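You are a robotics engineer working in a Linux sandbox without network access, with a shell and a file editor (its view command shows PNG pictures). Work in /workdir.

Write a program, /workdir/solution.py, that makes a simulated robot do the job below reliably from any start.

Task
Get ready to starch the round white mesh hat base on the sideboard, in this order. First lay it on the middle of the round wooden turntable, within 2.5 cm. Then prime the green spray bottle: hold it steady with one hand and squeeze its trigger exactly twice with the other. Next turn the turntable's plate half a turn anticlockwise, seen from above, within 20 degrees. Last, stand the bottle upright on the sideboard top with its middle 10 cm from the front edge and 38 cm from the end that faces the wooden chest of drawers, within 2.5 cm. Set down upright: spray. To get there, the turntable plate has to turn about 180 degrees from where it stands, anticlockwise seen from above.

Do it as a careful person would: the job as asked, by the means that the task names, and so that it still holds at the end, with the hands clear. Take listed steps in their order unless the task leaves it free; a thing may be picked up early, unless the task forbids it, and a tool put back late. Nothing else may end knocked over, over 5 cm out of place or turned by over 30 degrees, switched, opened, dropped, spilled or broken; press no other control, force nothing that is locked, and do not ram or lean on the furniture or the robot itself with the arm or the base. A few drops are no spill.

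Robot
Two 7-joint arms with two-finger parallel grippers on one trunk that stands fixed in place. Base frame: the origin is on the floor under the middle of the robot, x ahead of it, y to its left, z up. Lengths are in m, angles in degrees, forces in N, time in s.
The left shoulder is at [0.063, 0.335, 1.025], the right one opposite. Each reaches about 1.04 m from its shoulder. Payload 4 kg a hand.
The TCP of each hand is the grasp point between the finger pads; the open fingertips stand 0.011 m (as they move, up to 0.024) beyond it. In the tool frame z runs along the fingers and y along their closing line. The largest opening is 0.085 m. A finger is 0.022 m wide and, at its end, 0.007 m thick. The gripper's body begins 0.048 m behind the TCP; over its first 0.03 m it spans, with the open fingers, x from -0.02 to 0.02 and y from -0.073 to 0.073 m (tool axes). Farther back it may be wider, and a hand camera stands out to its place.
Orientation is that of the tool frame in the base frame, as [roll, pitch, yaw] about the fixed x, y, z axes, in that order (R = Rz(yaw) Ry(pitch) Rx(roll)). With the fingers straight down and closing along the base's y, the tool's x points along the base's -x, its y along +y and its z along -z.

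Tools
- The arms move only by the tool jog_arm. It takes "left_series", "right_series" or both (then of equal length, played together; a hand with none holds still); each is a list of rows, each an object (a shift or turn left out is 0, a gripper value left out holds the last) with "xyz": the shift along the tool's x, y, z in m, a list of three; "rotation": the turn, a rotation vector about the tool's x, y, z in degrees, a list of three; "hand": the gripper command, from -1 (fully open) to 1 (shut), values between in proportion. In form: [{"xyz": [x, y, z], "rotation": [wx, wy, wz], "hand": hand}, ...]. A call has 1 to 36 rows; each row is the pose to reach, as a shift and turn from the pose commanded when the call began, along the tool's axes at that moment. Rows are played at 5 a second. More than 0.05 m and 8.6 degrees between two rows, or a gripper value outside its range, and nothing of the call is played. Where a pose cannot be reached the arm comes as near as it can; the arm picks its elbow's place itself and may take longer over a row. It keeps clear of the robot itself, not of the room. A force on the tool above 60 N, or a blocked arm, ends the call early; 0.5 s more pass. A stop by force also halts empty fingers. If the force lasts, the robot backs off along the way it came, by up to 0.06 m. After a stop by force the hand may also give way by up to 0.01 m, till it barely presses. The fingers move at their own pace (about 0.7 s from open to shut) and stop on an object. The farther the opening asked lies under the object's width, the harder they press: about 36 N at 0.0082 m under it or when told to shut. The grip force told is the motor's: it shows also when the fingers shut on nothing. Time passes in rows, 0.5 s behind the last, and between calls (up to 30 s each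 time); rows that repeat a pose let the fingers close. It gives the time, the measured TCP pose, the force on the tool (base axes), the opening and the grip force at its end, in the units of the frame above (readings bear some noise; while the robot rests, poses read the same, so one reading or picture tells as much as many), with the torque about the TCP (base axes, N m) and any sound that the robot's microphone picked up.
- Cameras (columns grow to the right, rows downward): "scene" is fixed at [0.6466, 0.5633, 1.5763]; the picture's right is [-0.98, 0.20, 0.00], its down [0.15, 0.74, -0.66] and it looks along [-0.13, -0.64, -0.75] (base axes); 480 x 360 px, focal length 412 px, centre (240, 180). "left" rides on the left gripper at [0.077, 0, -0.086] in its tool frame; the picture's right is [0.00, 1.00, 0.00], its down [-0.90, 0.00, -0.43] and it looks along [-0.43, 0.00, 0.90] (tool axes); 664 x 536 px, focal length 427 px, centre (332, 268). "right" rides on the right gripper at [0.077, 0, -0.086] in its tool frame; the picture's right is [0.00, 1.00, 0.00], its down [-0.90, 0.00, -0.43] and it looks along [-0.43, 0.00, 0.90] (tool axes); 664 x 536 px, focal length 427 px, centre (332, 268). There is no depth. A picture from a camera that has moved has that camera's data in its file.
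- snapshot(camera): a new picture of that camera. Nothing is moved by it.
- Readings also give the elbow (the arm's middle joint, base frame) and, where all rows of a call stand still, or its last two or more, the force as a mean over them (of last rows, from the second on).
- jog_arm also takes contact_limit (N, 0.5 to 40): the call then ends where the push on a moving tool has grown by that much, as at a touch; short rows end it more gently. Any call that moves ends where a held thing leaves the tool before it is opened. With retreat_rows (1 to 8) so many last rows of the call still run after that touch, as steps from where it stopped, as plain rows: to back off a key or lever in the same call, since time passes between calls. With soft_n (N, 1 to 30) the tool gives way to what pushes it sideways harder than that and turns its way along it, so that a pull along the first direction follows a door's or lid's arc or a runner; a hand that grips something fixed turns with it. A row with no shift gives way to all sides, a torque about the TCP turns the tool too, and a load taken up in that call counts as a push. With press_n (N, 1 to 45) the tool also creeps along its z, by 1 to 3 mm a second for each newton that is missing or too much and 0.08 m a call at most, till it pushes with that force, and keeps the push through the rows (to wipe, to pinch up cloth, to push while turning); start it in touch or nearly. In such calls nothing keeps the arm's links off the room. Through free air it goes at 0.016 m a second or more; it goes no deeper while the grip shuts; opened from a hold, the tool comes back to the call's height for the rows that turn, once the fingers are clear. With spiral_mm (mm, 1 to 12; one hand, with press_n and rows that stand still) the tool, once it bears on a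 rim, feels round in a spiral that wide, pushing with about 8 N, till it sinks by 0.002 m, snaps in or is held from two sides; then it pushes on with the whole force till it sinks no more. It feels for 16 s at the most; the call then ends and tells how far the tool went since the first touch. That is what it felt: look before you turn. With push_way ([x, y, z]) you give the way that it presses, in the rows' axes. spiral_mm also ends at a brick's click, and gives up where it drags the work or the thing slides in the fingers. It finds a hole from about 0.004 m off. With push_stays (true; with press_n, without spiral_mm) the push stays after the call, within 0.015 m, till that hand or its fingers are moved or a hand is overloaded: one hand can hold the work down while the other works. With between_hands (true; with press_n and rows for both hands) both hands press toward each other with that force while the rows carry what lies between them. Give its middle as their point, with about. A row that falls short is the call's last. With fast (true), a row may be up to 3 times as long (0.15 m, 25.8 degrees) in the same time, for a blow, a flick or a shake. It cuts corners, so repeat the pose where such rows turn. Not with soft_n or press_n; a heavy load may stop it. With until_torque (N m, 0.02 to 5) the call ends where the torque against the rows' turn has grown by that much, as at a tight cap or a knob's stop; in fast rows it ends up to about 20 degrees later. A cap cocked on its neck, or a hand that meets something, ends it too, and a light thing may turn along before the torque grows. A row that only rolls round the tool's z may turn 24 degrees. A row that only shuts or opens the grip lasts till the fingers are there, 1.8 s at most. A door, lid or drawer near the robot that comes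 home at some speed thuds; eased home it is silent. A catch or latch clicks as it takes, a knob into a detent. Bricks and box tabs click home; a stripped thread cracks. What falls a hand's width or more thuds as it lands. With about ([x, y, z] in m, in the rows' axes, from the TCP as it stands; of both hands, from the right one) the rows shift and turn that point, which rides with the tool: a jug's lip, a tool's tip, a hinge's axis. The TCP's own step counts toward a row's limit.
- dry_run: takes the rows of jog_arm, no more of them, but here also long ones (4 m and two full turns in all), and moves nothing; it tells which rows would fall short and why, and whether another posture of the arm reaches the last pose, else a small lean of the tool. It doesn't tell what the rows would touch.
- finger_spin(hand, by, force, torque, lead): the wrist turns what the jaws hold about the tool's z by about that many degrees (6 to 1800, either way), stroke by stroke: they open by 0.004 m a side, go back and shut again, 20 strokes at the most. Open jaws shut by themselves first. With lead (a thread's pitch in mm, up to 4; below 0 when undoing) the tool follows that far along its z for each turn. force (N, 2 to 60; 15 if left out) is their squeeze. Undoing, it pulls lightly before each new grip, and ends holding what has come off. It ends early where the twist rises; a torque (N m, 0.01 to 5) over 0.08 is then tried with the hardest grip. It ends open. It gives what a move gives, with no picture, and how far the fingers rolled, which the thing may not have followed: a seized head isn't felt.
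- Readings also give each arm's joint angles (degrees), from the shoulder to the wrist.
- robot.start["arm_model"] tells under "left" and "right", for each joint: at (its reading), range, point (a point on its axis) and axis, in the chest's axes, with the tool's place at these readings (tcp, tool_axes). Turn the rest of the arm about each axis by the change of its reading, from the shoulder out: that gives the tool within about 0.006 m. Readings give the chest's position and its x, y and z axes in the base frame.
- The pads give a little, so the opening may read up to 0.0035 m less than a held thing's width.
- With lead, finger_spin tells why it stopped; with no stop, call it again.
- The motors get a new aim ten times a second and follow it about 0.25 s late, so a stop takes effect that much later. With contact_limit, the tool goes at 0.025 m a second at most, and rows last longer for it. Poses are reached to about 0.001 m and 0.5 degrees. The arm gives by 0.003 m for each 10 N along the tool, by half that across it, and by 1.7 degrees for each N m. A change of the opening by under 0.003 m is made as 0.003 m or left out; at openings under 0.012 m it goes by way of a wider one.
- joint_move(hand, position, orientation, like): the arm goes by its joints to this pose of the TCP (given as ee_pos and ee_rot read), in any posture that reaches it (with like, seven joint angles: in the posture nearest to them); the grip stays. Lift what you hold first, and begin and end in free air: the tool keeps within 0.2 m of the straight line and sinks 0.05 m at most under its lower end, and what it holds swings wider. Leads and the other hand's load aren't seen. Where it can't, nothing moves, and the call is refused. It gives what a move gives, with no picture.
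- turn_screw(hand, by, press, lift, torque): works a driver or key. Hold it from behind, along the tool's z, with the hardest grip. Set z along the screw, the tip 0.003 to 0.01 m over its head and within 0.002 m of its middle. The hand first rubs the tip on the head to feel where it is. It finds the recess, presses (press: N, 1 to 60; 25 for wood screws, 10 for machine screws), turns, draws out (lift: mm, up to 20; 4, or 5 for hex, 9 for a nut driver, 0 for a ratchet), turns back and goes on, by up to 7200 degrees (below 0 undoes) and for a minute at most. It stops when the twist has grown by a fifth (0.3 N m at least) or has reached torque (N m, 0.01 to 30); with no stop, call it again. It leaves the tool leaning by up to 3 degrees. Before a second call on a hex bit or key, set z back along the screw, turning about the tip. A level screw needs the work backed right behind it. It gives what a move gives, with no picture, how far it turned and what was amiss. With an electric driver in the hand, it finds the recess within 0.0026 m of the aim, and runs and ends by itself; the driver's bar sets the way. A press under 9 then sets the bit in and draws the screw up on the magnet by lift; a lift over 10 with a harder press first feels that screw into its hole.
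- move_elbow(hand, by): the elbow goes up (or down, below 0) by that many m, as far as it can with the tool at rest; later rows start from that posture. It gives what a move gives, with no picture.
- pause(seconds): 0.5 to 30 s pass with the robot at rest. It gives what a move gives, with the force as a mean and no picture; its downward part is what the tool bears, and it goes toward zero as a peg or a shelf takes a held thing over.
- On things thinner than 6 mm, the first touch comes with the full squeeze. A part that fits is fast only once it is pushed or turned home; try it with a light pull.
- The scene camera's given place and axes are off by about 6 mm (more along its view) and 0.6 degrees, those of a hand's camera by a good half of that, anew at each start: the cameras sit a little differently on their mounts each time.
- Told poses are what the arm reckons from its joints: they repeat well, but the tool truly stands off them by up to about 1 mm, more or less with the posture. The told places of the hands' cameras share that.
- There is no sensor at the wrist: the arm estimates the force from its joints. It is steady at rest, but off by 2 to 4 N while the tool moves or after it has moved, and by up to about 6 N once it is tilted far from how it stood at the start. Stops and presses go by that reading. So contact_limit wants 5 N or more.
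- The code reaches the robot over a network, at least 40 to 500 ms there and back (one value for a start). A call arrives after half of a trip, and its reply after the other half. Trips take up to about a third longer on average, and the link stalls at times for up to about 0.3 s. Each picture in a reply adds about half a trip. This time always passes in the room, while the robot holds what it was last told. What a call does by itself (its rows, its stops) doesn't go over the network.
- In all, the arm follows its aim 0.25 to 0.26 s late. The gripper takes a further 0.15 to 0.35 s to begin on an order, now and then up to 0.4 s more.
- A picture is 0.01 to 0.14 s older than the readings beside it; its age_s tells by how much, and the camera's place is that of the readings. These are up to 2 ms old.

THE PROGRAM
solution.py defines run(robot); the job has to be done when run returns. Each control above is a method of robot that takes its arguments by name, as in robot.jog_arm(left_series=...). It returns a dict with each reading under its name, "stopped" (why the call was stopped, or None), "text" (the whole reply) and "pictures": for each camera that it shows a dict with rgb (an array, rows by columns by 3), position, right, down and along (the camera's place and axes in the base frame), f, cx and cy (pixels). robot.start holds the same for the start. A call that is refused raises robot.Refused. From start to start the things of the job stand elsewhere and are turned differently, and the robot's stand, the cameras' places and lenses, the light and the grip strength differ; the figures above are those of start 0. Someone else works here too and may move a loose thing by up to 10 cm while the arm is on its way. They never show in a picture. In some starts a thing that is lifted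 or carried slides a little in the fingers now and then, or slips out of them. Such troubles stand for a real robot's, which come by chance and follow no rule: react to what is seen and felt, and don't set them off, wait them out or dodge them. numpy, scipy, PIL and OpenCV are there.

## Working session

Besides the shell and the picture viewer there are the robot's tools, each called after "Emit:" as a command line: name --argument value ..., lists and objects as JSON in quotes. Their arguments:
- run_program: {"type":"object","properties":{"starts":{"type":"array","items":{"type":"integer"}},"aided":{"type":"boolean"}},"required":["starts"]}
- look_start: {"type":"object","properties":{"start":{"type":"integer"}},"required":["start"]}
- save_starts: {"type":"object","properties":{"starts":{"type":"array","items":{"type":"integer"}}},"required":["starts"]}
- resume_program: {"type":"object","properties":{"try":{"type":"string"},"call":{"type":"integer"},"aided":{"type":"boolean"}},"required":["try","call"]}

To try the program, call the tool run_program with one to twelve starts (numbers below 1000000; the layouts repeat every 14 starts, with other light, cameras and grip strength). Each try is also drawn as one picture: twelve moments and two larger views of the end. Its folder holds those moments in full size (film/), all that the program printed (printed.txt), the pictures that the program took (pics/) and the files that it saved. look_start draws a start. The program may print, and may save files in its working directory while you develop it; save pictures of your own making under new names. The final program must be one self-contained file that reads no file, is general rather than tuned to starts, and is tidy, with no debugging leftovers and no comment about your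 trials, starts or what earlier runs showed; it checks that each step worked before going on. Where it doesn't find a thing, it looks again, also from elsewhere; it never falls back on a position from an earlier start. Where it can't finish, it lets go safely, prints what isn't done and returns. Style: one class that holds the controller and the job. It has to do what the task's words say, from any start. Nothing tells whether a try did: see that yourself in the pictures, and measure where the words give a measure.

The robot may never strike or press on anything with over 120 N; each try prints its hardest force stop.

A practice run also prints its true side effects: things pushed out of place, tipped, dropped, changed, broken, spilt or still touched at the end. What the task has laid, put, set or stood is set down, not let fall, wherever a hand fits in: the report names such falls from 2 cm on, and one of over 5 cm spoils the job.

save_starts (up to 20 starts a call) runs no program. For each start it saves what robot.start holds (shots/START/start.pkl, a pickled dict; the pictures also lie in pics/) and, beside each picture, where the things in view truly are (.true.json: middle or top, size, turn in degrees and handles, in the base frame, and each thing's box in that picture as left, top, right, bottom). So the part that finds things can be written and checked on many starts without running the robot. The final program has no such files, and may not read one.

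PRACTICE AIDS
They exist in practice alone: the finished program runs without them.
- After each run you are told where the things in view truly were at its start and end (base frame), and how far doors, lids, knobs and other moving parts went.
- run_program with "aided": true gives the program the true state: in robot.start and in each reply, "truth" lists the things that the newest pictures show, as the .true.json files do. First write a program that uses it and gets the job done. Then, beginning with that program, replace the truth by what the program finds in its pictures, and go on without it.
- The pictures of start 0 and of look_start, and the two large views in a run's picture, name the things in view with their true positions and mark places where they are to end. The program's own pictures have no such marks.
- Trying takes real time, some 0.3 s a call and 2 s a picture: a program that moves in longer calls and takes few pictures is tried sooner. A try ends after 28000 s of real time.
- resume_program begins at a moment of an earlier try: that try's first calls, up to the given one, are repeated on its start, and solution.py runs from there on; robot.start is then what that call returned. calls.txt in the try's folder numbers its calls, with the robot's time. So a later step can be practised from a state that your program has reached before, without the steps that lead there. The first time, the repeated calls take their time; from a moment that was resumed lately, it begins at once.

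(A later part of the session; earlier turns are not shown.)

```bash
cd /workdir; cut -c1-220 runs/012_start0/log.txt | sed -n '/lay_hat/,$p' | grep -v find_disc | sed 's/ P\[.*None//; s/B\[[^S]*S/S/'
```

```text
[36 56s] lay_hat -> None 
[36 56s] plan_priming -> [0.689, -0.087, 28.0] 
[36 56s] plan_grip -> (0 38) 
[37 65s] play -> True l [0.5591, 0.2282, 1.12] F[3.2, 1.4, -0.6] g0.0852/0 q[6, 23, 39, 107, -82, 88, 126] r [0.7199, -0.2438, 1.1158] F[0.2, 0.4, 0.6] g0.0653/0 q[29, 24, 28, 76, -8, 44, -6]
      pic call 38 left S[0.794, -0.246, 0.912] y0.0 t0 [-0.0, -0.0]
      pic call 39 right S[0.794, -0.246, 0.912] y0.0 t0 [-0.0, -0.0]
[39 65s] find_bottle -> [0.802, -0.246, -0.311] (0.7091 0.6796)
[39 65s] look_at_bottle -> 0.003419 
[40 68s] play -> True r [0.7775, -0.2464, 1.0607] F[0.5, 0.8, 1.0] g0.0653/0 q[22, 34, 23, 71, -12, 40, 0]
[41 71s] play -> True r [0.8018, -0.2465, 1.0139] F[0.1, 0.6, 0.8] g0.0653/0 q[20, 39, 21, 71, -14, 35, 1]
      pic call 42 left S[0.794, -0.246, 0.912] y0.0 t0 [-0.0, -0.0]
[42 71s] find_bottle -> [0.801, -0.245, 4.521] (0.7236)
[43 74s] play -> True r [0.8018, -0.2463, 1.0144] F[0.3, 1.1, 0.9] g0.0240/35 q[20, 39, 21, 71, -14, 35, 1]
[43 74s] take_bottle -> True 
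[43 74s] plan_bottle_way -> arr(26, 3) 
[44 76s] play -> True r [0.8021, -0.2461, 1.0236] F[0.2, -0.9, -6.2] g0.0240/36 q[20, 38, 21, 70, -14, 36, 0]
[46 82s] play -> True r [0.6891, -0.0874, 1.0235] F[0.4, 0.5, -5.2] g0.0240/36 q[21, 28, 5, 86, -17, 29, 22]
[47 84s] play -> True r [0.6894, -0.0874, 1.0147] F[1.3, 0.8, -3.8] g0.0240/36 q[21, 29, 4, 87, -17, 28, 23]
[47 84s] carry_bottle -> True 
[48 86s] play -> True l [0.6099, 0.0294, 1.052] F[2.7, 2.4, -0.6] g0.0852/0 q[20, 39, 23, 115, -120, 83, 148]
[49 88s] play -> True l [0.6292, -0.0064, 0.9614] F[2.7, 1.8, -1.3] g0.0852/0 q[22, 53, 20, 111, -128, 86, 156]
      pic call 50 left S[0.682, -0.092, 0.912] y28.0 t0 [-0.0, -0.0]
[50 88s] find_bottle -> [0.689, -0.086, 19.278] (0.7998)
[51 89s] play -> True l [0.6548, -0.0542, 0.9619] F[2.7, 1.4, -1.4] g0.0852/0 q[26, 54, 19, 104, -132, 80, 152]
[52 92s] play -> True l [0.6755, -0.094, 0.9613] F[1.3, 4.0, -1.3] g0.0852/0 q[29, 56, 18, 97, -135, 74, 150]
[52 92s] reach_trigger -> [0.689, -0.086, 28.0] 
      !! call 53 jog_arm None {'heard': 'click'}
[53 96s] play -> True l [0.6801, -0.09, 0.9611] F[0.0, 4.9, -1.8] g0.0523/20 q[28, 56, 18, 96, -135, 74, 150]
      pic call 54 left S[0.682, -0.093, 0.913] y28.0 t0 [20.0, -0.0]
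[55 100s] play -> True l [0.6749, -0.0932, 0.9623] F[3.6, 1.5, -1.7] g0.0852/0 q[29, 56, 18, 97, -135, 75, 150]
[55 100s] squeeze -> 0.0523 
      !! call 56 jog_arm None {'heard': 'click'}
[56 104s] play -> True l [0.6803, -0.0899, 0.961] F[-0.1, 2.9, -1.5] g0.0523/20 q[28, 56, 18, 96, -135, 75, 150]
      pic call 57 left S[0.683, -0.093, 0.913] y28.0 t0 [20.0, -0.0]
[58 108s] play -> True l [0.6757, -0.0935, 0.9621] F[2.6, 2.5, -1.1] g0.0852/0 q[29, 56, 18, 97, -135, 75, 150]
[58 108s] squeeze -> 0.0523 
[59 109s] play -> True l [0.6378, -0.0231, 0.9691] F[3.1, 2.1, -1.7] g0.0852/0 q[24, 52, 20, 108, -130, 84, 154]
[59 109s] prime_bottle -> None 
[61 115s] play -> True l [0.6892, 0.1898, 1.1197] F[1.6, -0.1, -0.1] g0.0852/0 q[51, 32, 63, 72, -33, 60, 8]
      pic call 62 left S[0.682, -0.092, 0.912] y28.0 t0 [-0.0, -0.0]
[62 115s] find_knob -> -179 
[62 115s] look_at_knob -> True 
[62 115s] plan_turn -> (180 25) 
[63 120s] play -> True l [0.6496, 0.1903, 0.9288] F[0.1, 0.4, 0.6] g0.0451/0 q[52, 41, 58, 94, -48, 43, -4]
[64 123s] play -> True l [0.6496, 0.1898, 0.8684] F[1.0, 0.2, 0.4] g0.0451/0 q[48, 45, 52, 98, -55, 35, 2]
[65 125s] play -> True l [0.6496, 0.1897, 0.8685] F[1.1, 0.2, 0.4] g0.0233/0 q[48, 45, 52, 98, -55, 35, 2]
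[67 134s] play -> True l [0.8398, 0.1938, 0.8689] F[2.0, 0.6, 0.0] g0.0233/0 q[32, 70, 70, 49, -69, 65, -141]
[68 136s] play -> True l [0.8398, 0.1931, 0.8689] F[1.1, 0.4, 0.8] g0.0451/0 q[32, 70, 71, 49, -69, 65, -142]
[69 138s] play -> True l [0.8396, 0.1933, 0.9481] F[1.2, -0.1, -2.0] g0.0451/0 q[30, 66, 74, 40, -66, 74, -147]
[69 138s] lead_knob -> None 
[71 145s] play -> True l [0.6898, 0.1918, 1.1198] F[1.2, 0.6, -0.5] g0.0852/0 q[52, 34, 67, 72, -37, 61, 11]
      pic call 72 left S[0.682, -0.092, 0.912] y28.0 t0 [-0.0, 180.8]
[72 145s] find_knob -> -0.898 
[72 145s] look_at_knob -> True 
[72 145s] turn_plate -> None 
[72 145s] plan_bottle_way -> arr(13, 3) 
[73 146s] play -> True r [0.6897, -0.0874, 1.0243] F[0.5, 1.7, -4.1] g0.0240/36 q[21, 28, 5, 86, -17, 29, 22]
[74 150s] play -> True r [0.6842, -0.032, 1.0237] F[1.3, 0.7, -5.4] g0.0240/36 q[55, 36, 37, 78, -4, 38, -28]
[75 151s] play -> True r [0.6845, -0.0323, 1.0144] F[1.2, 0.3, -3.8] g0.0240/36 q[55, 37, 37, 79, -4, 36, -28]
[75 151s] carry_bottle -> True 
[76 154s] play -> True r [0.6847, -0.0323, 1.0143] F[0.0, 0.6, 0.8] g0.0648/0 q[55, 37, 37, 79, -4, 36, -28]
[77 156s] play -> True r [0.604, -0.0332, 1.1165] F[1.1, 0.1, 0.0] g0.0648/0 q[67, 24, 43, 80, 4, 48, -34]
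[78 158s] play -> True l [0.58, 0.2208, 1.1993] F[2.1, -0.8, -1.0] g0.0852/0 q[75, 18, 82, 80, -20, 65, 5] r [0.58, -0.1205, 1.2003] F[0.8, -1.2, -0.2] g0.0852/0 q[59, 15, 41, 72, 2, 66, -22]
      pic call 79 left S[0.677, -0.032, 0.912] y0.0 t0 [-0.0, 180.8]
      pic call 80 right S[0.677, -0.032, 0.912] y0.0 t0 [-0.0, 180.8]
[81 161s] play -> True l [0.5597, 0.12, 1.2201] F[1.5, 1.4, -1.1] g0.0852/0 q[112, 25, 106, 96, -17, 40, -9] r [0.5594, -0.2407, 1.2204] F[0.6, 0.8, -0.5] g0.0852/0 q[68, -10, 41, 103, 40, 41, -45]
      pic call 82 left S[0.677, -0.032, 0.912] y0.0 t0 [-0.0, 180.8]
      pic call 83 right S[0.677, -0.032, 0.912] y0.0 t0 [-0.0, 180.8]
[83 161s] find_knob -> -1.154 
[83 161s] find_hat -> [0.752, 0.189, 0.834] 
[83 161s] find_bottle -> [0.685, -0.032, 2.831] (0.7655 0.756 0.7018 0.7368)
[83 161s] read_views -> None board=[0.579, 0.348, 0.0] plate=[0.749, 0.19] knob=-1.154 hat=[0.752, 0.189, 0.834] bottle=[0.685, -0.032, 2.831] jar=[0.845, -0.033] timer=[0.667, -0.198] cloth_edge=-0.65
[83 161s] stand_bottle -> None 
[84 168s] play -> True l [0.4495, 0.2999, 1.1797] F[1.5, -0.2, -1.0] g0.0852/0 q[127, 14, 140, 95, -15, 70, 14]
[85 170s] play -> True r [0.4498, -0.3, 1.18] F[-0.5, 0.7, 0.6] g0.0852/0 q[72, -15, 48, 95, 22, 72, -25]
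```

View /workdir/runs/012_start0/film.png

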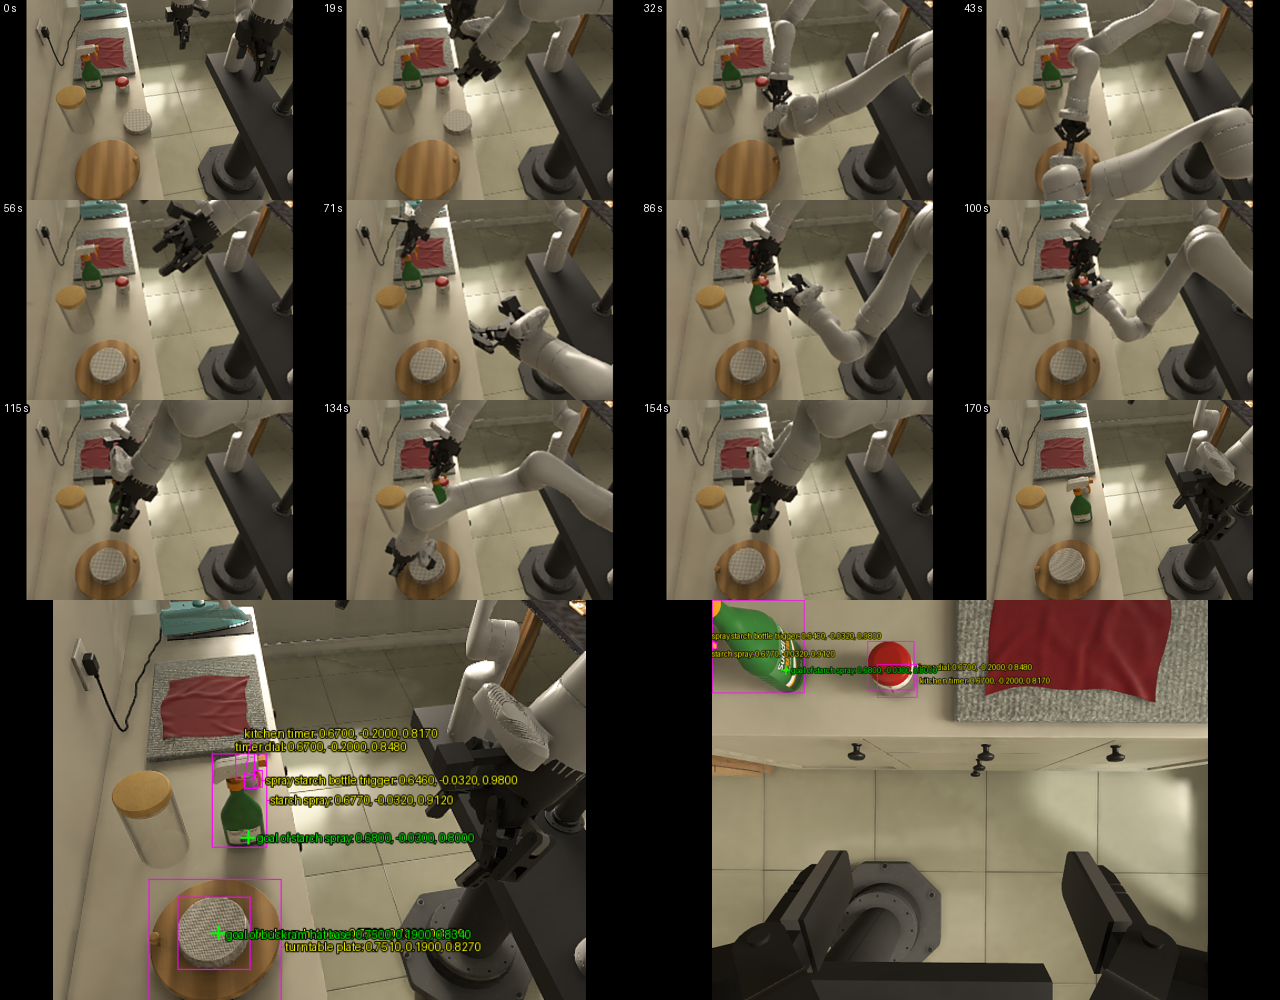

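```bash
cd /workdir; grep -n -B3 -A1 "click" runs/004_start0/printed.txt | cut -c1-200; cp solution.py dev/v1.py
```

```text
58-l t68.1 e [-0.9, -0.5, 0.3] [0.6764, -0.0914, 0.9623] F [-0.1, 1.7, -1.4] g 0.0629 1.5 q [19, 56, 5, 94, -126, 69, 153] 
59-[2.8, 0.1, -2.1] -0.0 [0.682, -0.089, 0.913] 0
60-l t70.0 e [-0.3, 0.5, -0.6] [0.6788, -0.0896, 0.9614] F [-0.6, 2.0, -1.5] g 0.0569 8.8 q [19, 56, 5, 94, -126, 69, 153] 
61:   EXTRA {'heard': 'click'}
62-[4.0, -0.4, -2.9] 11.9 [0.682, -0.09, 0.912] 0
```

Emit:
run_program --starts '[1,2,3,4,5,6,7]' --aided true

```text
start 1: the program ran to its end; ended at 251 s after 147 calls; force stops 0; side effects: none; picture: runs/013_start1/film.png
truly, at the start (base frame, m): buckram hat base middle [0.585, -0.141, 0.814], turned -87.0 degrees; turntable top [0.7, 0.14, 0.834], turned -90.0 degrees; starch spray middle [0.899, -0.194, 0.912], turned 0.0 degrees; spray starch bottle trigger middle [0.869, -0.194, 0.98], turned to -0.0 degrees (shut 0.0, open 20.0); turntable plate middle [0.699, 0.14, 0.827], turned to 0.0 degrees (shut 0.0, open 360.0); sideboard top top [0.738, -0.4, 0.8], turned -90.0 degrees; timer dial middle [0.62, -0.25, 0.848], turned to 0.0 degrees (shut 0.0, open 355.0)
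truly, at the end (base frame, m): buckram hat base middle [0.694, 0.135, 0.848], turned 4.0 degrees; turntable top [0.7, 0.14, 0.834], turned -28.0 degrees; starch spray middle [0.625, -0.136, 0.912], turned 29.0 degrees; spray starch bottle trigger middle [0.598, -0.151, 0.98], turned to -0.0 degrees (shut 0.0, open 20.0); turntable plate middle [0.7, 0.139, 0.827], turned to 62.4 degrees (shut 0.0, open 360.0); sideboard top top [0.738, -0.4, 0.8], turned -90.0 degrees; wooden jar lid middle [0.882, -0.08, 0.967], turned -90.0 degrees; notions jar middle [0.882, -0.08, 0.882], turned -90.0 degrees; timer dial middle [0.62, -0.25, 0.848], turned to 0.0 degrees (shut 0.0, open 355.0); kitchen timer middle [0.62, -0.25, 0.817], turned -90.0 degrees
truly, parts that move: spray starch bottle trigger turns from 0 (shut) to 20 (open) degrees: -0 at the start, -0 to 20 on the way, -0 at the end; turntable plate turns from 0 (shut) to 360 (open) degrees: 0 at the start, -0.1 to 62.4 on the way, 62.4 at the end; timer dial turns from 0 (shut) to 355 (open) degrees: 0 at the start, 0 to 0 on the way, 0 at the end; top sideboard drawer slides from 0 (shut) to 308 (open) mm: 0 at the start, 0 to 0 on the way, 0 at the end; left sideboard door turns from 0 (shut) to 108 (open) degrees: 0 at the start, 0 to 0 on the way, 0 at the end; top right chest drawer slides from 0 (shut) to 343 (open) mm: 0 at the start, 0 to 0 on the way, 0 at the end
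Stopped: the plate did not go half a turn. Not done: turning the plate; standing the bottle at its place.

start 2: the program ran to its end; ended at 161 s after 86 calls; force stops 0; side effects: none; picture: runs/013_start2/film.png
truly, at the start (base frame, m): buckram hat base middle [0.57, -0.043, 0.814], turned -1.0 degrees; turntable top [0.65, 0.19, 0.834], turned -90.0 degrees; starch spray middle [0.815, -0.156, 0.912], turned 0.0 degrees; spray starch bottle trigger middle [0.785, -0.156, 0.98], turned to -0.0 degrees (shut 0.0, open 20.0); turntable plate middle [0.649, 0.19, 0.827], turned to 0.0 degrees (shut 0.0, open 360.0); sideboard top top [0.688, -0.35, 0.8], turned -90.0 degrees; timer dial middle [0.57, -0.2, 0.848], turned to 0.0 degrees (shut 0.0, open 355.0); kitchen timer middle [0.57, -0.2, 0.817], turned -90.0 degrees; wooden jar lid middle [0.79, 0.002, 0.967], turned -90.0 degrees; hook pot middle [0.57, 0.54, 0.999], turned -90.0 degrees; notions jar middle [0.79, 0.002, 0.882], turned -90.0 degrees
truly, at the end (base frame, m): buckram hat base middle [0.649, 0.191, 0.848], turned 178.0 degrees; turntable top [0.65, 0.19, 0.834], turned 59.0 degrees; starch spray middle [0.589, -0.086, 0.912], turned 28.0 degrees; spray starch bottle trigger middle [0.562, -0.101, 0.98], turned to -0.0 degrees (shut 0.0, open 20.0); turntable plate middle [0.651, 0.189, 0.827], turned to 148.5 degrees (shut 0.0, open 360.0); sideboard top top [0.688, -0.35, 0.8], turned -90.0 degrees; wooden jar lid middle [0.79, 0.002, 0.967], turned -90.0 degrees; notions jar middle [0.79, 0.002, 0.882], turned -90.0 degrees; timer dial middle [0.57, -0.2, 0.848], turned to 0.0 degrees (shut 0.0, open 355.0); kitchen timer middle [0.57, -0.2, 0.817],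 turned -90.0 degrees; lining cloth middle [0.653, -0.474, 0.819], its own corners [[0.536, -0.335, 0.82], [0.528, -0.589, 0.821], [0.752, -0.604, 0.819], [0.761, -0.35, 0.819]], 100% lying open
truly, parts that move: spray starch bottle trigger turns from 0 (shut) to 20 (open) degrees: -0 at the start, -0 to 20 on the way, -0 at the end; turntable plate turns from 0 (shut) to 360 (open) degrees: 0 at the start, 0 to 148.5 on the way, 148.5 at the end; timer dial turns from 0 (shut) to 355 (open) degrees: 0 at the start, 0 to 0 on the way, 0 at the end
Stopped: the plate did not go half a turn. Not done: turning the plate; standing the bottle at its place.

start 3: the program ran to its end; ended at 166 s after 83 calls; force stops 0; side effects: none; picture: runs/013_start3/film.png
truly, at the start (base frame, m): buckram hat base middle [0.665, 0.013, 0.814], turned 87.0 degrees; turntable top [0.7, 0.19, 0.834], turned -90.0 degrees; starch spray middle [0.847, -0.167, 0.912], turned 0.0 degrees; spray starch bottle trigger middle [0.817, -0.167, 0.98], turned to -0.0 degrees (shut 0.0, open 20.0); turntable plate middle [0.699, 0.19, 0.827], turned to 0.0 degrees (shut 0.0, open 360.0); timer dial middle [0.62, -0.2, 0.848], turned to 0.0 degrees (shut 0.0, open 355.0); kitchen timer middle [0.62, -0.2, 0.817], turned -90.0 degrees
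truly, at the end (base frame, m): buckram hat base middle [0.702, 0.188, 0.848], turned -123.0 degrees; turntable top [0.7, 0.19, 0.834], turned 91.0 degrees; starch spray middle [0.625, -0.031, 0.912], turned 0.0 degrees; spray starch bottle trigger middle [0.595, -0.032, 0.98], turned to -0.0 degrees (shut 0.0, open 20.0); turntable plate middle [0.701, 0.19, 0.827], turned to 181.2 degrees (shut 0.0, open 360.0); sideboard top top [0.738, -0.35, 0.8], turned -90.0 degrees; crochet hook middle [0.631, 0.533, 1.017], turned 5.0 degrees; crochet hook middle [0.63, 0.549, 1.017], turned 5.0 degrees; hook pot middle [0.62, 0.54, 0.999], turned -90.0 degrees; timer dial middle [0.62, -0.2, 0.848], turned to 0.0 degrees (shut 0.0, open 355.0); kitchen timer middle [0.62, -0.2, 0.817], turned -90.0 degrees
truly, parts that move: spray starch bottle trigger turns from 0 (shut) to 20 (open) degrees: -0 at the start, -0 to 20 on the way, -0 at the end; turntable plate turns from 0 (shut) to 360 (open) degrees: 0 at the start, 0 to 181.2 on the way, 181.2 at the end; timer dial turns from 0 (shut) to 355 (open) degrees: 0 at the start, 0 to 0 on the way, 0 at the end; top sideboard drawer slides from 0 (shut) to 308 (open) mm: 0 at the start, 0 to 0 on the way, 0 at the end; top right chest drawer slides from 0 (shut) to 343 (open) mm: 0 at the start, 0 to 0 on the way, 0 at the end

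start 4: the program ran to its end; ended at 202 s after 97 calls; force stops 0; side effects: none; picture: runs/013_start4/film.png
truly, at the start (base frame, m): buckram hat base middle [0.589, 0.024, 0.814], turned 177.0 degrees; turntable top [0.7, 0.19, 0.834], turned -90.0 degrees; starch spray middle [0.881, -0.147, 0.912], turned 0.0 degrees; spray starch bottle trigger middle [0.851, -0.147, 0.98], turned to -0.0 degrees (shut 0.0, open 20.0); turntable plate middle [0.699, 0.19, 0.827], turned to 0.0 degrees (shut 0.0, open 360.0); crochet hook middle [0.631, 0.533, 1.017], turned 5.0 degrees; timer dial middle [0.62, -0.2, 0.848], turned to 0.0 degrees (shut 0.0, open 355.0); hook pot middle [0.62, 0.54, 0.999], turned -90.0 degrees; crochet hook middle [0.63, 0.549, 1.017], turned 5.0 degrees; kitchen timer middle [0.62, -0.2, 0.817], turned -90.0 degrees
truly, at the end (base frame, m): buckram hat base middle [0.699, 0.187, 0.848], turned 25.0 degrees; turntable top [0.7, 0.19, 0.834], turned 92.0 degrees; starch spray middle [0.626, -0.027, 0.912], turned 0.0 degrees; spray starch bottle trigger middle [0.595, -0.027, 0.98], turned to -0.0 degrees (shut 0.0, open 20.0); turntable plate middle [0.701, 0.19, 0.827], turned to 182.3 degrees (shut 0.0, open 360.0); sideboard top top [0.738, -0.35, 0.8], turned -90.0 degrees; crochet hook middle [0.631, 0.533, 1.017], turned 5.0 degrees; crochet hook middle [0.63, 0.549, 1.017], turned 5.0 degrees; hook pot middle [0.62, 0.54, 0.999], turned -90.0 degrees; timer dial middle [0.62, -0.2, 0.848], turned to 0.0 degrees (shut 0.0, open 355.0); kitchen timer middle [0.62, -0.2, 0.817], turned -90.0 degrees
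truly, parts that move: spray starch bottle trigger turns from 0 (shut) to 20 (open) degrees: -0 at the start, -0 to 20 on the way, -0 at the end; turntable plate turns from 0 (shut) to 360 (open) degrees: 0 at the start, 0 to 182.3 on the way, 182.3 at the end; timer dial turns from 0 (shut) to 355 (open) degrees: 0 at the start, 0 to 0 on the way, 0 at the end; top sideboard drawer slides from 0 (shut) to 308 (open) mm: 0 at the start, 0 to 0 on the way, 0 at the end; left sideboard door turns from 0 (shut) to 108 (open) degrees: 0 at the start, 0 to 0 on the way, 0 at the end; top right chest drawer slides from 0 (shut) to 343 (open) mm: 0 at the start, 0 to 0 on the way, 0 at the end

start 5: the program ran to its end; ended at 241 s after 123 calls; force stops 0; side effects: none; picture: runs/013_start5/film.png
truly, at the start (base frame, m): buckram hat base middle [0.582, -0.036, 0.814], turned 105.0 degrees; turntable top [0.7, 0.14, 0.834], turned -90.0 degrees; starch spray middle [0.889, -0.295, 0.912], turned 0.0 degrees; spray starch bottle trigger middle [0.858, -0.295, 0.98], turned to -0.0 degrees (shut 0.0, open 20.0); turntable plate middle [0.699, 0.14, 0.827], turned to 0.0 degrees (shut 0.0, open 360.0); sideboard top top [0.738, -0.4, 0.8], turned -90.0 degrees; hook pot middle [0.62, 0.49, 0.999], turned -90.0 degrees; timer dial middle [0.62, -0.25, 0.848], turned to 0.0 degrees (shut 0.0, open 355.0)
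truly, at the end (base frame, m): buckram hat base middle [0.691, 0.143, 0.848], turned 95.0 degrees; turntable top [0.7, 0.14, 0.834], turned -90.0 degrees; starch spray middle [0.89, -0.296, 0.912], turned 0.0 degrees; spray starch bottle trigger middle [0.859, -0.296, 0.98], turned to -0.0 degrees (shut 0.0, open 20.0); turntable plate middle [0.699, 0.14, 0.827], turned to -0.0 degrees (shut 0.0, open 360.0); sideboard top top [0.738, -0.4, 0.8], turned -90.0 degrees; timer dial middle [0.62, -0.25, 0.848], turned to 0.0 degrees (shut 0.0, open 355.0); kitchen timer middle [0.62, -0.25, 0.817], turned -90.0 degrees
truly, parts that move: spray starch bottle trigger turns from 0 (shut) to 20 (open) degrees: -0 at the start, -0 to -0 on the way, -0 at the end; turntable plate turns from 0 (shut) to 360 (open) degrees: 0 at the start, 0 to 0 on the way, -0 at the end; timer dial turns from 0 (shut) to 355 (open) degrees: 0 at the start, 0 to 0 on the way, 0 at the end; top sideboard drawer slides from 0 (shut) to 308 (open) mm: 0 at the start, 0 to 0 on the way, 0 at the end; left sideboard door turns from 0 (shut) to 108 (open) degrees: 0 at the start, 0 to 0 on the way, 0 at the end
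Stopped: the bottle could not be carried. Not done: priming the bottle; turning the plate; standing the bottle at its place.

start 6: the program ran to its end; ended at 194 s after 96 calls; force stops 0; side effects: none; picture: runs/013_start6/film.png
truly, at the start (base frame, m): buckram hat base middle [0.593, -0.049, 0.814], turned -172.0 degrees; turntable top [0.7, 0.14, 0.834], turned -90.0 degrees; starch spray middle [0.718, -0.24, 0.912], turned 0.0 degrees; spray starch bottle trigger middle [0.688, -0.24, 0.98], turned to -0.0 degrees (shut 0.0, open 20.0); turntable plate middle [0.699, 0.14, 0.827], turned to 0.0 degrees (shut 0.0, open 360.0); timer dial middle [0.62, -0.25, 0.848], turned to 0.0 degrees (shut 0.0, open 355.0); kitchen timer middle [0.62, -0.25, 0.817], turned -90.0 degrees; hook pot middle [0.62, 0.49, 0.999], turned -90.0 degrees
truly, at the end (base frame, m): buckram hat base middle [0.7, 0.143, 0.848], turned 36.0 degrees; turntable top [0.7, 0.14, 0.834], turned 89.0 degrees; starch spray middle [0.619, -0.082, 0.912], turned 0.0 degrees; spray starch bottle trigger middle [0.588, -0.082, 0.98], turned to -0.0 degrees (shut 0.0, open 20.0); turntable plate middle [0.701, 0.14, 0.827], turned to 178.7 degrees (shut 0.0, open 360.0); sideboard top top [0.738, -0.4, 0.8], turned -90.0 degrees; timer dial middle [0.62, -0.25, 0.848], turned to 0.0 degrees (shut 0.0, open 355.0); kitchen timer middle [0.62, -0.25, 0.817], turned -90.0 degrees
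truly, parts that move: spray starch bottle trigger turns from 0 (shut) to 20 (open) degrees: -0 at the start, -0 to 20 on the way, -0 at the end; turntable plate turns from 0 (shut) to 360 (open) degrees: 0 at the start, 0 to 178.7 on the way, 178.7 at the end; timer dial turns from 0 (shut) to 355 (open) degrees: 0 at the start, 0 to 0 on the way, 0 at the end; top sideboard drawer slides from 0 (shut) to 308 (open) mm: 0 at the start, 0 to 0 on the way, 0 at the end; left sideboard door turns from 0 (shut) to 108 (open) degrees: 0 at the start, 0 to 0 on the way, 0 at the end

start 7: the program ran to its end; ended at 172 s after 84 calls; force stops 0; side effects: none; picture: runs/013_start7/film.png
truly, at the start (base frame, m): buckram hat base middle [0.68, -0.087, 0.814], turned 2.0 degrees; turntable top [0.7, 0.19, 0.834], turned -90.0 degrees; starch spray middle [0.84, -0.219, 0.912], turned 0.0 degrees; spray starch bottle trigger middle [0.809, -0.219, 0.98], turned to -0.0 degrees (shut 0.0, open 20.0); turntable plate middle [0.699, 0.19, 0.827], turned to 0.0 degrees (shut 0.0, open 360.0); sideboard top top [0.738, -0.35, 0.8], turned -90.0 degrees; timer dial middle [0.62, -0.2, 0.848], turned to 0.0 degrees (shut 0.0, open 355.0); crochet hook middle [0.631, 0.533, 1.017], turned 5.0 degrees; hook pot middle [0.62, 0.54, 0.999], turned -90.0 degrees; crochet hook middle [0.63, 0.549, 1.017], turned 5.0 degrees
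truly, at the end (base frame, m): buckram hat base middle [0.698, 0.191, 0.848], turned 153.0 degrees; turntable top [0.7, 0.19, 0.834], turned 90.0 degrees; starch spray middle [0.625, -0.032, 0.912], turned 0.0 degrees; spray starch bottle trigger middle [0.595, -0.032, 0.98], turned to -0.0 degrees (shut 0.0, open 20.0); turntable plate middle [0.701, 0.19, 0.827], turned to 180.4 degrees (shut 0.0, open 360.0); sideboard top top [0.738, -0.35, 0.8], turned -90.0 degrees; crochet hook middle [0.631, 0.533, 1.017], turned 5.0 degrees; crochet hook middle [0.63, 0.549, 1.017], turned 5.0 degrees; hook pot middle [0.62, 0.54, 0.999], turned -90.0 degrees; timer dial middle [0.62, -0.2, 0.848], turned to 0.0 degrees (shut 0.0, open 355.0); kitchen timer middle [0.62, -0.2, 0.817], turned -90.0 degrees
truly, parts that move: spray starch bottle trigger turns from 0 (shut) to 20 (open) degrees: -0 at the start, -0 to 20 on the way, -0 at the end; turntable plate turns from 0 (shut) to 360 (open) degrees: 0 at the start, 0 to 180.4 on the way, 180.4 at the end; timer dial turns from 0 (shut) to 355 (open) degrees: 0 at the start, 0 to 0 on the way, 0 at the end; top sideboard drawer slides from 0 (shut) to 308 (open) mm: 0 at the start, 0 to 0 on the way, 0 at the end; left sideboard door turns from 0 (shut) to 108 (open) degrees: 0 at the start, 0 to 0 on the way, 0 at the end; top right chest drawer slides from 0 (shut) to 343 (open) mm: 0 at the start, 0 to 0 on the way, 0 at the end
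```

```bash
cd /workdir; cat > dev/lg.sh <<'E'
#!/bin/bash
# compact log: lg.sh rundir [from-regex] [to-regex]
sed -n "/${2:-.}/,/${3:-ZZZZ}/p" $1/log.txt | grep -v "find_disc\|find_knob\|find_hat\|find_board\|find_cloth" | sed 's/ y-\?[0-9.]* tNone//; s/hand out of reach, approached as far as the arm can/OOR/g; s/ (1 is at the shoulder)//g' | cut -c1-${W:-230}
E
chmod +x dev/lg.sh; for s in 1 2 3 4 5 6 7; do echo == $s; grep '!!' runs/013_start$s/log.txt | sed 's/hand out of reach, approached as far as the arm can/OOR/g; s/ (1 is at the shoulder)//g' | cut -c1-260 | head -9; done
```

```text
== 1
      !! call 79 jog_arm stopped in row 10 (left hand): the arm was blocked (forearm on something outside); the commanded pose is now the measured one {'the left forearm leant on something, up to 71 N': '', 'hardest press of base, trunk or arm so far': '70 N',
      !! call 80 jog_arm None {'the left forearm leant on something, up to 53 N': '', 'hardest press of base, trunk or arm so far': '70 N', 'stops so far': 1}
      !! call 81 jog_arm None {'hardest press of base, trunk or arm so far': '70 N', 'stops so far': 1}
      !! call 82 jog_arm None {'hardest press of base, trunk or arm so far': '70 N', 'stops so far': 1}
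      !! call 83 jog_arm None {'hardest press of base, trunk or arm so far': '70 N', 'stops so far': 1}
      !! call 84 jog_arm None {'hardest press of base, trunk or arm so far': '70 N', 'stops so far': 1}
      !! call 87 jog_arm None {'hardest press of base, trunk or arm so far': '70 N', 'stops so far': 1}
      !! call 90 jog_arm None {'hardest press of base, trunk or arm so far': '70 N', 'stops so far': 1}
      !! call 93 jog_arm None {'hardest press of base, trunk or arm so far': '70 N', 'stops so far': 1}
== 2
      !! call 46 jog_arm stopped in row 4 (right hand): the force on the tool changed by as much as was asked; the commanded pose now lies on the row's line, as far along as the tool got {'stopped in row 4 (right hand)': "the force on the tool changed by as mu
      !! call 52 jog_arm None {'heard': 'click, click'}
      !! call 55 jog_arm None {'heard': 'click, click'}
      !! call 66 jog_arm None {'left OOR': 'row 11 (row 11: joint 1, 7 at its end; short by 0.006 m and 4.0 degrees)'}
      !! call 69 jog_arm None {'left OOR': 'row 3 (row 3: joint 1 at its end; short by 0.012 m and 0.0 degrees)'}
      !! call 70 jog_arm None {'left OOR': 'row 1 (row 1: joint 1 at its end; short by 0.019 m and 0.0 degrees)'}
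      !! call 72 jog_arm None {'left OOR': 'row 1 (row 1: joint 1 at its end; short by 0.018 m and 0.0 degrees)'}
      !! call 73 jog_arm None {'left OOR': 'row 1 (row 1: joint 1 at its end; short by 0.017 m and 0.0 degrees)'}
      !! call 75 jog_arm None {'left OOR': 'row 1 (row 1: joint 1 at its end; short by 0.026 m and 0.0 degrees)'}
== 3
      !! call 51 jog_arm None {'heard': 'click'}
      !! call 54 jog_arm None {'heard': 'click'}
== 4
      !! call 13 jog_arm stopped in row 11 (right hand): the force on the tool changed by as much as was asked; the commanded pose now lies on the row's line, as far along as the tool got {'stopped in row 11 (right hand)': "the force on the tool changed by as 
      !! call 65 jog_arm None {'heard': 'click'}
      !! call 68 jog_arm None {'heard': 'click'}
== 5
== 6
      !! call 13 jog_arm stopped in row 11 (right hand): the force on the tool changed by as much as was asked; the commanded pose now lies on the row's line, as far along as the tool got {'stopped in row 11 (right hand)': "the force on the tool changed by as 
      !! call 64 jog_arm None {'heard': 'click'}
      !! call 67 jog_arm None {'heard': 'click'}
== 7
      !! call 52 jog_arm None {'heard': 'click'}
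      !! call 55 jog_arm None {'heard': 'click'}
```

```bash
cd /workdir; dev/lg.sh runs/013_start1 | grep -v "hardest press of base, trunk or arm so far': '70 N', 'stops so far': 1}$" | sed 's/ P\[[^]]*\]//' | head -100
```

```text
[2 7s] play -> True l [0.5795, 0.2198, 1.1996] F[-0.2, 0.2, -0.3] g0.0852/0 q[30, 8, 16, 79, 6, 63, -16] r [0.5799, -0.1198, 1.1995] F[0.0, 0.4, -2.0] g0.0852/0 q[35, 14, 6, 71, 15, 68, -32]
      pic call 3 left B[0.585, -0.141, 0.814] y-87.0 t0 S[0.899, -0.194, 0.912] y0.0 t0 [-0.0, 0.0]
      pic call 4 right B[0.585, -0.141, 0.814] y-87.0 t0 S[0.899, -0.194, 0.912] y0.0 t0 [-0.0, 0.0]
[5 10s] play -> True l [0.5597, 0.1197, 1.2202] F[0.6, -1.4, -0.6] g0.0852/0 q[46, 2, 8, 94, 42, 47, -58] r [0.5601, -0.2398, 1.2205] F[1.9, -0.1, -1.7] g0.0852/0 q[29, -6, 9, 102, 28, 37, -36]
      pic call 6 left B[0.585, -0.141, 0.814] y-87.0 t0 S[0.899, -0.194, 0.912] y0.0 t0 [-0.0, 0.0]
      pic call 7 right B[0.585, -0.141, 0.814] y-87.0 t0 S[0.899, -0.194, 0.912] y0.0 t0 [-0.0, 0.0]
[7 10s] find_bottle -> [0.902, -0.19, -0.263] (0.1028 0.7748 0.7644 0.8013)
[7 10s] read_views -> None board=[0.521, 0.304, 0.0] plate=[0.693, 0.143] knob=-178.2 hat=[0.585, -0.14, 0.8] bottle=[0.902, -0.19, -0.263] jar=[0.875, -0.076] timer=[0.62, -0.246] cloth_edge=-0.65
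[7 10s] plan_pinch -> ([0.585, -0.14, -30.0] 12 [0.693, 0.143, 0.0]) 
[9 23s] play -> True l [0.6241, -0.0616, 0.9225] F[-0.7, -0.5, 0.9] g0.0000/28 q[15, 53, -21, 56, -11, 63, 98] r [0.5379, -0.2122, 0.9234] F[0.9, 0.3, -1.7] g0.0000/26 q[17, 20, 14, 116, -44, 27, 93]
      pic call 10 left B[0.585, -0.141, 0.814] y-87.0 t0 S[0.899, -0.194, 0.912] y0.0 t0 [-0.0, 0.0]
      pic call 11 right B[0.585, -0.141, 0.814] y-87.0 t0 S[0.899, -0.194, 0.912] y0.0 t0 [-0.0, 0.0]
[11 23s] look_at_hat -> 0.001301 
[12 25s] play -> True l [0.6251, -0.0615, 0.892] F[-0.2, 0.4, -0.2] g0.0000/27 q[15, 54, -20, 58, -12, 59, 100] r [0.5393, -0.2116, 0.8933] F[1.5, -0.8, -1.8] g0.0000/26 q[12, 23, 9, 118, -51, 22, 101]
[13 28s] play -> True l [0.6254, -0.0607, 0.8323] F[0.4, 0.1, 1.5] g0.0000/27 q[14, 58, -20, 62, -12, 52, 102] r [0.539, -0.2109, 0.8339] F[1.1, 0.9, -1.5] g0.0000/26 q[0, 31, -8, 121, -70, 9, 123]
      pic call 14 left B[0.585, -0.141, 0.814] y-87.0 t0 S[0.899, -0.194, 0.912] y0.0 t0 [-0.0, 0.0]
      pic call 15 right B[0.585, -0.141, 0.814] y-87.0 t0 S[0.899, -0.194, 0.912] y0.0 t0 [-0.0, 0.0]
[15 28s] look_at_hat -> 0.003635 
[16 30s] play -> True l [0.6273, -0.0583, 0.8326] F[0.6, 0.7, 0.9] g0.0000/28 q[14, 58, -20, 61, -12, 53, 103] r [0.5407, -0.2077, 0.833] F[0.9, -0.5, -1.6] g0.0000/26 q[0, 32, -8, 121, -70, 9, 122]
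[16 30s] reach_hat -> True 
[16 30s] plan_hat_way -> (arr(31, 3) 0.846) 
[17 32s] play -> True l [0.6218, -0.0687, 0.8322] F[4.4, 6.1, -0.1] g0.0000/24 q[16, 58, -20, 62, -11, 52, 101] r [0.5501, -0.1954, 0.8329] F[-4.1, -8.1, 0.3] g0.0000/26 q[6, 32, -4, 119, -67, 10, 116]
      pic call 18 left B[0.59, -0.134, 0.815] y-87.0 t0 S[0.899, -0.194, 0.912] y0.0 t0 [-0.0, 0.0]
      pic call 19 right B[0.589, -0.135, 0.815] y-87.0 t0 S[0.899, -0.194, 0.912] y0.0 t0 [-0.0, 0.0]
[20 34s] play -> True l [0.6183, -0.0729, 0.8786] F[1.5, 2.5, 0.3] g0.0000/24 q[16, 55, -20, 60, -11, 57, 99] r [0.5505, -0.1924, 0.8782] F[0.7, -1.4, -3.0] g0.0000/26 q[16, 26, 10, 117, -54, 20, 101]
      pic call 21 left B[0.588, -0.135, 0.861] y-87.0 t1 S[0.899, -0.194, 0.912] y0.0 t0 [-0.0, 0.0]
      pic call 22 right B[0.588, -0.135, 0.862] y-87.0 t0 S[0.899, -0.194, 0.912] y0.0 t0 [-0.0, 0.0]
[24 41s] play -> True l [0.6885, 0.2108, 0.8786] F[0.6, 1.8, 0.9] g0.0000/24 q[-10, 47, -16, 76, -18, 47, 101] r [0.6889, 0.0769, 0.8797] F[2.8, -1.7, -1.9] g0.0000/26 q[32, 54, 15, 59, -38, 51, 84]
      pic call 25 left B[0.693, 0.144, 0.862] y-57.0 t0 S[0.899, -0.194, 0.912] y0.0 t0 [-0.0, 0.0]
      pic call 26 right B[0.693, 0.143, 0.862] y-57.0 t1 S[0.899, -0.194, 0.912] y0.0 t0 [-0.0, 0.0]
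[27 43s] play -> True l [0.6883, 0.2107, 0.8677] F[0.5, 0.4, 0.1] g0.0000/24 q[-10, 48, -17, 77, -18, 46, 102] r [0.6894, 0.0764, 0.8686] F[1.3, -0.4, -0.6] g0.0000/26 q[32, 55, 14, 60, -38, 50, 85]
[28 45s] play -> True l [0.6884, 0.2302, 0.8672] F[-0.2, -1.2, -0.4] g0.0000/27 q[-12, 48, -17, 77, -18, 46, 103] r [0.6896, 0.057, 0.8684] F[0.0, 1.3, -1.9] g0.0000/26 q[30, 54, 13, 62, -38, 49, 87]
[29 47s] play -> True l [0.6886, 0.2301, 0.9667] F[-0.8, -0.4, 2.0] g0.0000/28 q[-12, 41, -16, 69, -16, 59, 97] r [0.6886, 0.0569, 0.9676] F[0.8, 0.9, -1.5] g0.0000/26 q[31, 48, 17, 54, -35, 61, 80]
[29 47s] carry_hat -> None 
[30 52s] play -> True l [0.5801, 0.2202, 1.2005] F[0.2, -0.8, 0.1] g0.0852/0 q[21, 8, 5, 78, 9, 63, -18] r [0.5808, -0.1196, 1.2008] F[-0.8, -0.9, -1.2] g0.0852/0 q[67, 17, 54, 72, -4, 66, -18]
      pic call 31 left B[0.693, 0.143, 0.848] y-58.0 t0 S[0.899, -0.194, 0.912] y0.0 t0 [-0.0, -0.0]
      pic call 32 right B[0.693, 0.143, 0.848] y-58.0 t0 S[0.899, -0.194, 0.912] y0.0 t0 [-0.0, -0.0]
[33 54s] play -> True l [0.5598, 0.1196, 1.2201] F[-1.0, -0.6, 0.3] g0.0852/0 q[37, 3, -2, 94, 42, 48, -58] r [0.5606, -0.2395, 1.2211] F[0.2, -0.2, -1.5] g0.0852/0 q[77, -11, 48, 103, 44, 43, -48]
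      pic call 34 left B[0.693, 0.143, 0.848] y-58.0 t0 S[0.899, -0.194, 0.912] y0.0 t0 [-0.0, -0.0]
      pic call 35 right B[0.693, 0.143, 0.848] y-58.0 t0 S[0.899, -0.194, 0.912] y0.0 t0 [-0.0, -0.0]
[35 54s] find_bottle -> [0.902, -0.19, -0.712] (0.09868 0.7612 0.7676 0.7934)
[35 54s] read_views -> None board=[0.521, 0.304, 0.0] plate=[0.693, 0.143] knob=-178.1 hat=[0.687, 0.146, 0.834] bottle=[0.902, -0.19, -0.712] jar=[0.875, -0.076] timer=[0.62, -0.246] cloth_edge=-0.65
[35 54s] lay_hat -> None 
[35 54s] plan_priming -> [0.631, -0.131, 28.0] 
[35 54s] plan_grip -> (0 45) 
[36 63s] play -> True l [0.5015, 0.1838, 1.1202] F[1.0, -0.4, 0.3] g0.0852/0 q[94, -38, 73, 133, -2, -2, 41] r [0.8105, -0.1889, 1.1066] F[1.0, -0.2, -1.9] g0.0653/0 q[35, 38, 40, 65, -23, 40, 0]
      pic call 37 left B[0.693, 0.143, 0.848] y-58.0 t0 S[0.899, -0.194, 0.912] y0.0 t0 [-0.0, -0.0]
      pic call 38 right B[0.693, 0.143, 0.848] y-58.0 t0 S[0.899, -0.194, 0.912] y0.0 t0 [-0.0, -0.0]
[38 63s] find_bottle -> [0.91, -0.191, 0.279] (0.6569 0.689)
[38 63s] look_at_bottle -> 0.008302 
[39 65s] play -> True r [0.8819, -0.1918, 1.0571] F[2.2, -0.3, -3.6] g0.0653/0 q[26, 49, 36, 51, -28, 42, 2]
[40 68s] play -> True r [0.9099, -0.1916, 1.015] F[-1.1, -0.2, -1.7] g0.0653/0 q[24, 55, 35, 47, -29, 40, 2]
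      pic call 41 left B[0.693, 0.143, 0.848] y-58.0 t0 S[0.899, -0.194, 0.912] y0.0 t0 [-0.0, -0.0]
[41 68s] find_bottle -> [0.897, -0.186, -15.57] (0.719)
[42 71s] play -> True r [0.9098, -0.1915, 1.0151] F[-1.1, -0.3, -1.7] g0.0653/0 q[24, 55, 35, 47, -29, 40, 2]
[43 74s] play -> True r [0.8178, -0.1907, 1.1061] F[-0.1, 0.0, -1.9] g0.0653/0 q[32, 38, 38, 63, -24, 40, 2]
[43 74s] take_bottle -> False 
[44 78s] play -> True l [0.5797, 0.2194, 1.2] F[-0.1, -0.1, -1.6] g0.0852/0 q[65, 11, 61, 80, -7, 63, -6] r [0.5796, -0.1202, 1.2007] F[1.0, -0.7, -0.5] g0.0852/0 q[65, 17, 51, 72, -3, 66, -18]
      pic call 45 left B[0.693, 0.143, 0.848] y-58.0 t0 S[0.899, -0.194, 0.912] y0.0 t0 [-0.0, -0.0]
      pic call 46 right B[0.693, 0.143, 0.848] y-58.0 t0 S[0.899, -0.194, 0.912] y0.0 t0 [-0.0, -0.0]
[47 81s] play -> True l [0.5598, 0.1191, 1.2202] F[0.5, -1.5, -0.8] g0.0852/0 q[95, 2, 59, 95, 38, 46, -54] r [0.5598, -0.2399, 1.2204] F[0.7, -1.0, -0.9] g0.0852/0 q[74, -10, 46, 103, 42, 42, -47]
      pic call 48 left B[0.693, 0.143, 0.848] y-58.0 t0 S[0.899, -0.194, 0.912] y0.0 t0 [-0.0, -0.0]
      pic call 49 right B[0.693, 0.143, 0.848] y-58.0 t0 S[0.899, -0.194, 0.912] y0.0 t0 [-0.0, -0.0]
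[49 81s] find_bottle -> [0.903, -0.19, -0.953] (0.09791 0.7813 0.757 0.7994)
[49 81s] read_views -> None board=[0.521, 0.304, 0.0] plate=[0.693, 0.144] knob=-178.2 hat=[0.687, 0.146, 0.834] bottle=[0.903, -0.19, -0.953] jar=[0.875, -0.076] timer=[0.62, -0.247] cloth_edge=-0.65
[49 81s] plan_grip -> (0 45) 
[50 89s] play -> True l [0.5009, 0.184, 1.1202] F[0.1, -1.4, -0.2] g0.0852/0 q[91, -33, 75, 133, 78, -8, -39] r [0.8109, -0.1881, 1.1069] F[0.7, -2.7, -3.9] g0.0653/0 q[34, 38, 38, 65, -22, 40, -1]
      pic call 51 left B[0.693, 0.143, 0.848] y-58.0 t0 S[0.899, -0.194, 0.912] y0.0 t0 [-0.0, -0.0]
      pic call 52 right B[0.693, 0.143, 0.848] y-58.0 t0 S[0.899, -0.194, 0.912] y0.0 t0 [-0.0, -0.0]
[52 89s] find_bottle -> [0.91, -0.192, -0.287] (0.638 0.6972)
[52 89s] look_at_bottle -> 0.008372 
[53 91s] play -> True r [0.8822, -0.1923, 1.0577] F[0.2, -1.8, -2.0] g0.0653/0 q[26, 49, 34, 50, -25, 42, -1]
[54 94s] play -> True r [0.9102, -0.192, 1.0149] F[1.2, 0.3, -0.8] g0.0653/0 q[24, 55, 33, 46, -26, 40, -1]
      pic call 55 left B[0.693, 0.143, 0.848] y-58.0 t0 S[0.899, -0.194, 0.912] y0.0 t0 [-0.0, -0.0]
[55 94s] find_bottle -> [0.898, -0.186, -13.349] (0.7192)
[56 97s] play -> True r [0.9101, -0.1921, 1.0149] F[1.2, 0.4, -0.7] g0.0653/0 q[24, 55, 33, 46, -26, 40, -1]
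[57 99s] play -> True r [0.8177, -0.1923, 1.107] F[0.7, -0.9, -2.5] g0.0653/0 q[32, 38, 36, 63, -20, 40, -1]
[57 99s] take_bottle -> False 
[58 103s] play -> True l [0.5798, 0.22, 1.2] F[0.2, 0.0, -0.4] g0.0852/0 q[138, -22, 94, 80, 44, 74, -42] r [0.5797, -0.1205, 1.2003] F[-0.3, -0.9, -2.4] g0.0852/0 q[62, 16, 46, 72, -1, 66, -20]
      pic call 59 left B[0.693, 0.143, 0.848] y-58.0 t0 S[0.899, -0.194, 0.912] y0.0 t0 [-0.0, -0.0]
      pic call 60 right B[0.693, 0.143, 0.848] y-58.0 t0 S[0.899, -0.194, 0.912] y0.0 t0 [-0.0, -0.0]
[61 107s] play -> True l [0.5598, 0.1201, 1.2204] F[0.6, -0.8, 0.3] g0.0852/0 q[141, -7, 96, 95, 53, 52, -64] r [0.5594, -0.2394, 1.2207] F[1.2, -1.7, -2.4] g0.0852/0 q[72, -10, 44, 103, 42, 42, -47]
      pic call 62 left B[0.693, 0.143, 0.848] y-58.0 t0 S[0.899, -0.194, 0.912] y0.0 t0 [-0.0, -0.0]
      pic call 63 right B[0.693, 0.143, 0.848] y-58.0 t0 S[0.899, -0.194, 0.912] y0.0 t0 [-0.0, -0.0]
[63 107s] find_bottle -> [0.902, -0.19, -0.721] (0.0956 0.7556 0.7668 0.7941)
[63 107s] read_views -> None board=[0.521, 0.304, 0.0] plate=[0.693, 0.144] knob=-178.4 hat=[0.687, 0.146, 0.834] bottle=[0.902, -0.19, -0.721] jar=[0.875, -0.076] timer=[0.62, -0.246] cloth_edge=-0.65
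[63 107s] plan_grip -> (0 38) 
[64 115s] play -> True l [0.5014, 0.1842, 1.1207] F[0.1, -1.2, 0.0] g0.0852/0 q[101, -51, 66, 133, 99, 18, -57] r [0.8222, -0.1889, 1.117] F[1.4, -0.2, -1.6] g0.0653/0 q[29, 43, 40, 46, -25, 59, -2]
      pic call 65 left B[0.693, 0.143, 0.848] y-58.0 t0 S[0.899, -0.194, 0.912] y0.0 t0 [-0.0, -0.0]
      pic call 66 right B[0.693, 0.143, 0.848] y-58.0 t0 S[0.899, -0.194, 0.912] y0.0 t0 [-0.0, -0.0]
[66 115s] find_bottle -> [0.908, -0.192, 1.0] (0.6722 0.6427)
[66 115s] look_at_bottle -> 0.006877 
[67 117s] play -> True r [0.8828, -0.1925, 1.061] F[1.8, -0.5, -2.6] g0.0653/0 q[21, 54, 36, 34, -28, 59, -1]
[68 120s] play -> True r [0.9077, -0.1918, 1.0148] F[0.1, -1.1, -1.6] g0.0653/0 q[20, 59, 35, 31, -28, 56, -2]
      pic call 69 left B[0.693, 0.143, 0.848] y-58.0 t0 S[0.899, -0.194, 0.912] y0.0 t0 [-0.0, -0.0]
[69 120s] find_bottle -> [0.903, -0.182, 1.351] (0.7157)
[70 123s] play -> True r [0.9076, -0.1918, 1.015] F[0.5, -1.4, -1.5] g0.0240/34 q[20, 59, 35, 31, -28, 56, -2]
[70 123s] take_bottle -> True 
[70 123s] plan_bottle_way -> arr(32, 3) 
[71 124s] play -> True r [0.908, -0.1914, 1.0242] F[0.9, -1.1, -7.7] g0.0240/34 q[19, 59, 35, 29, -28, 58, -2]
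```

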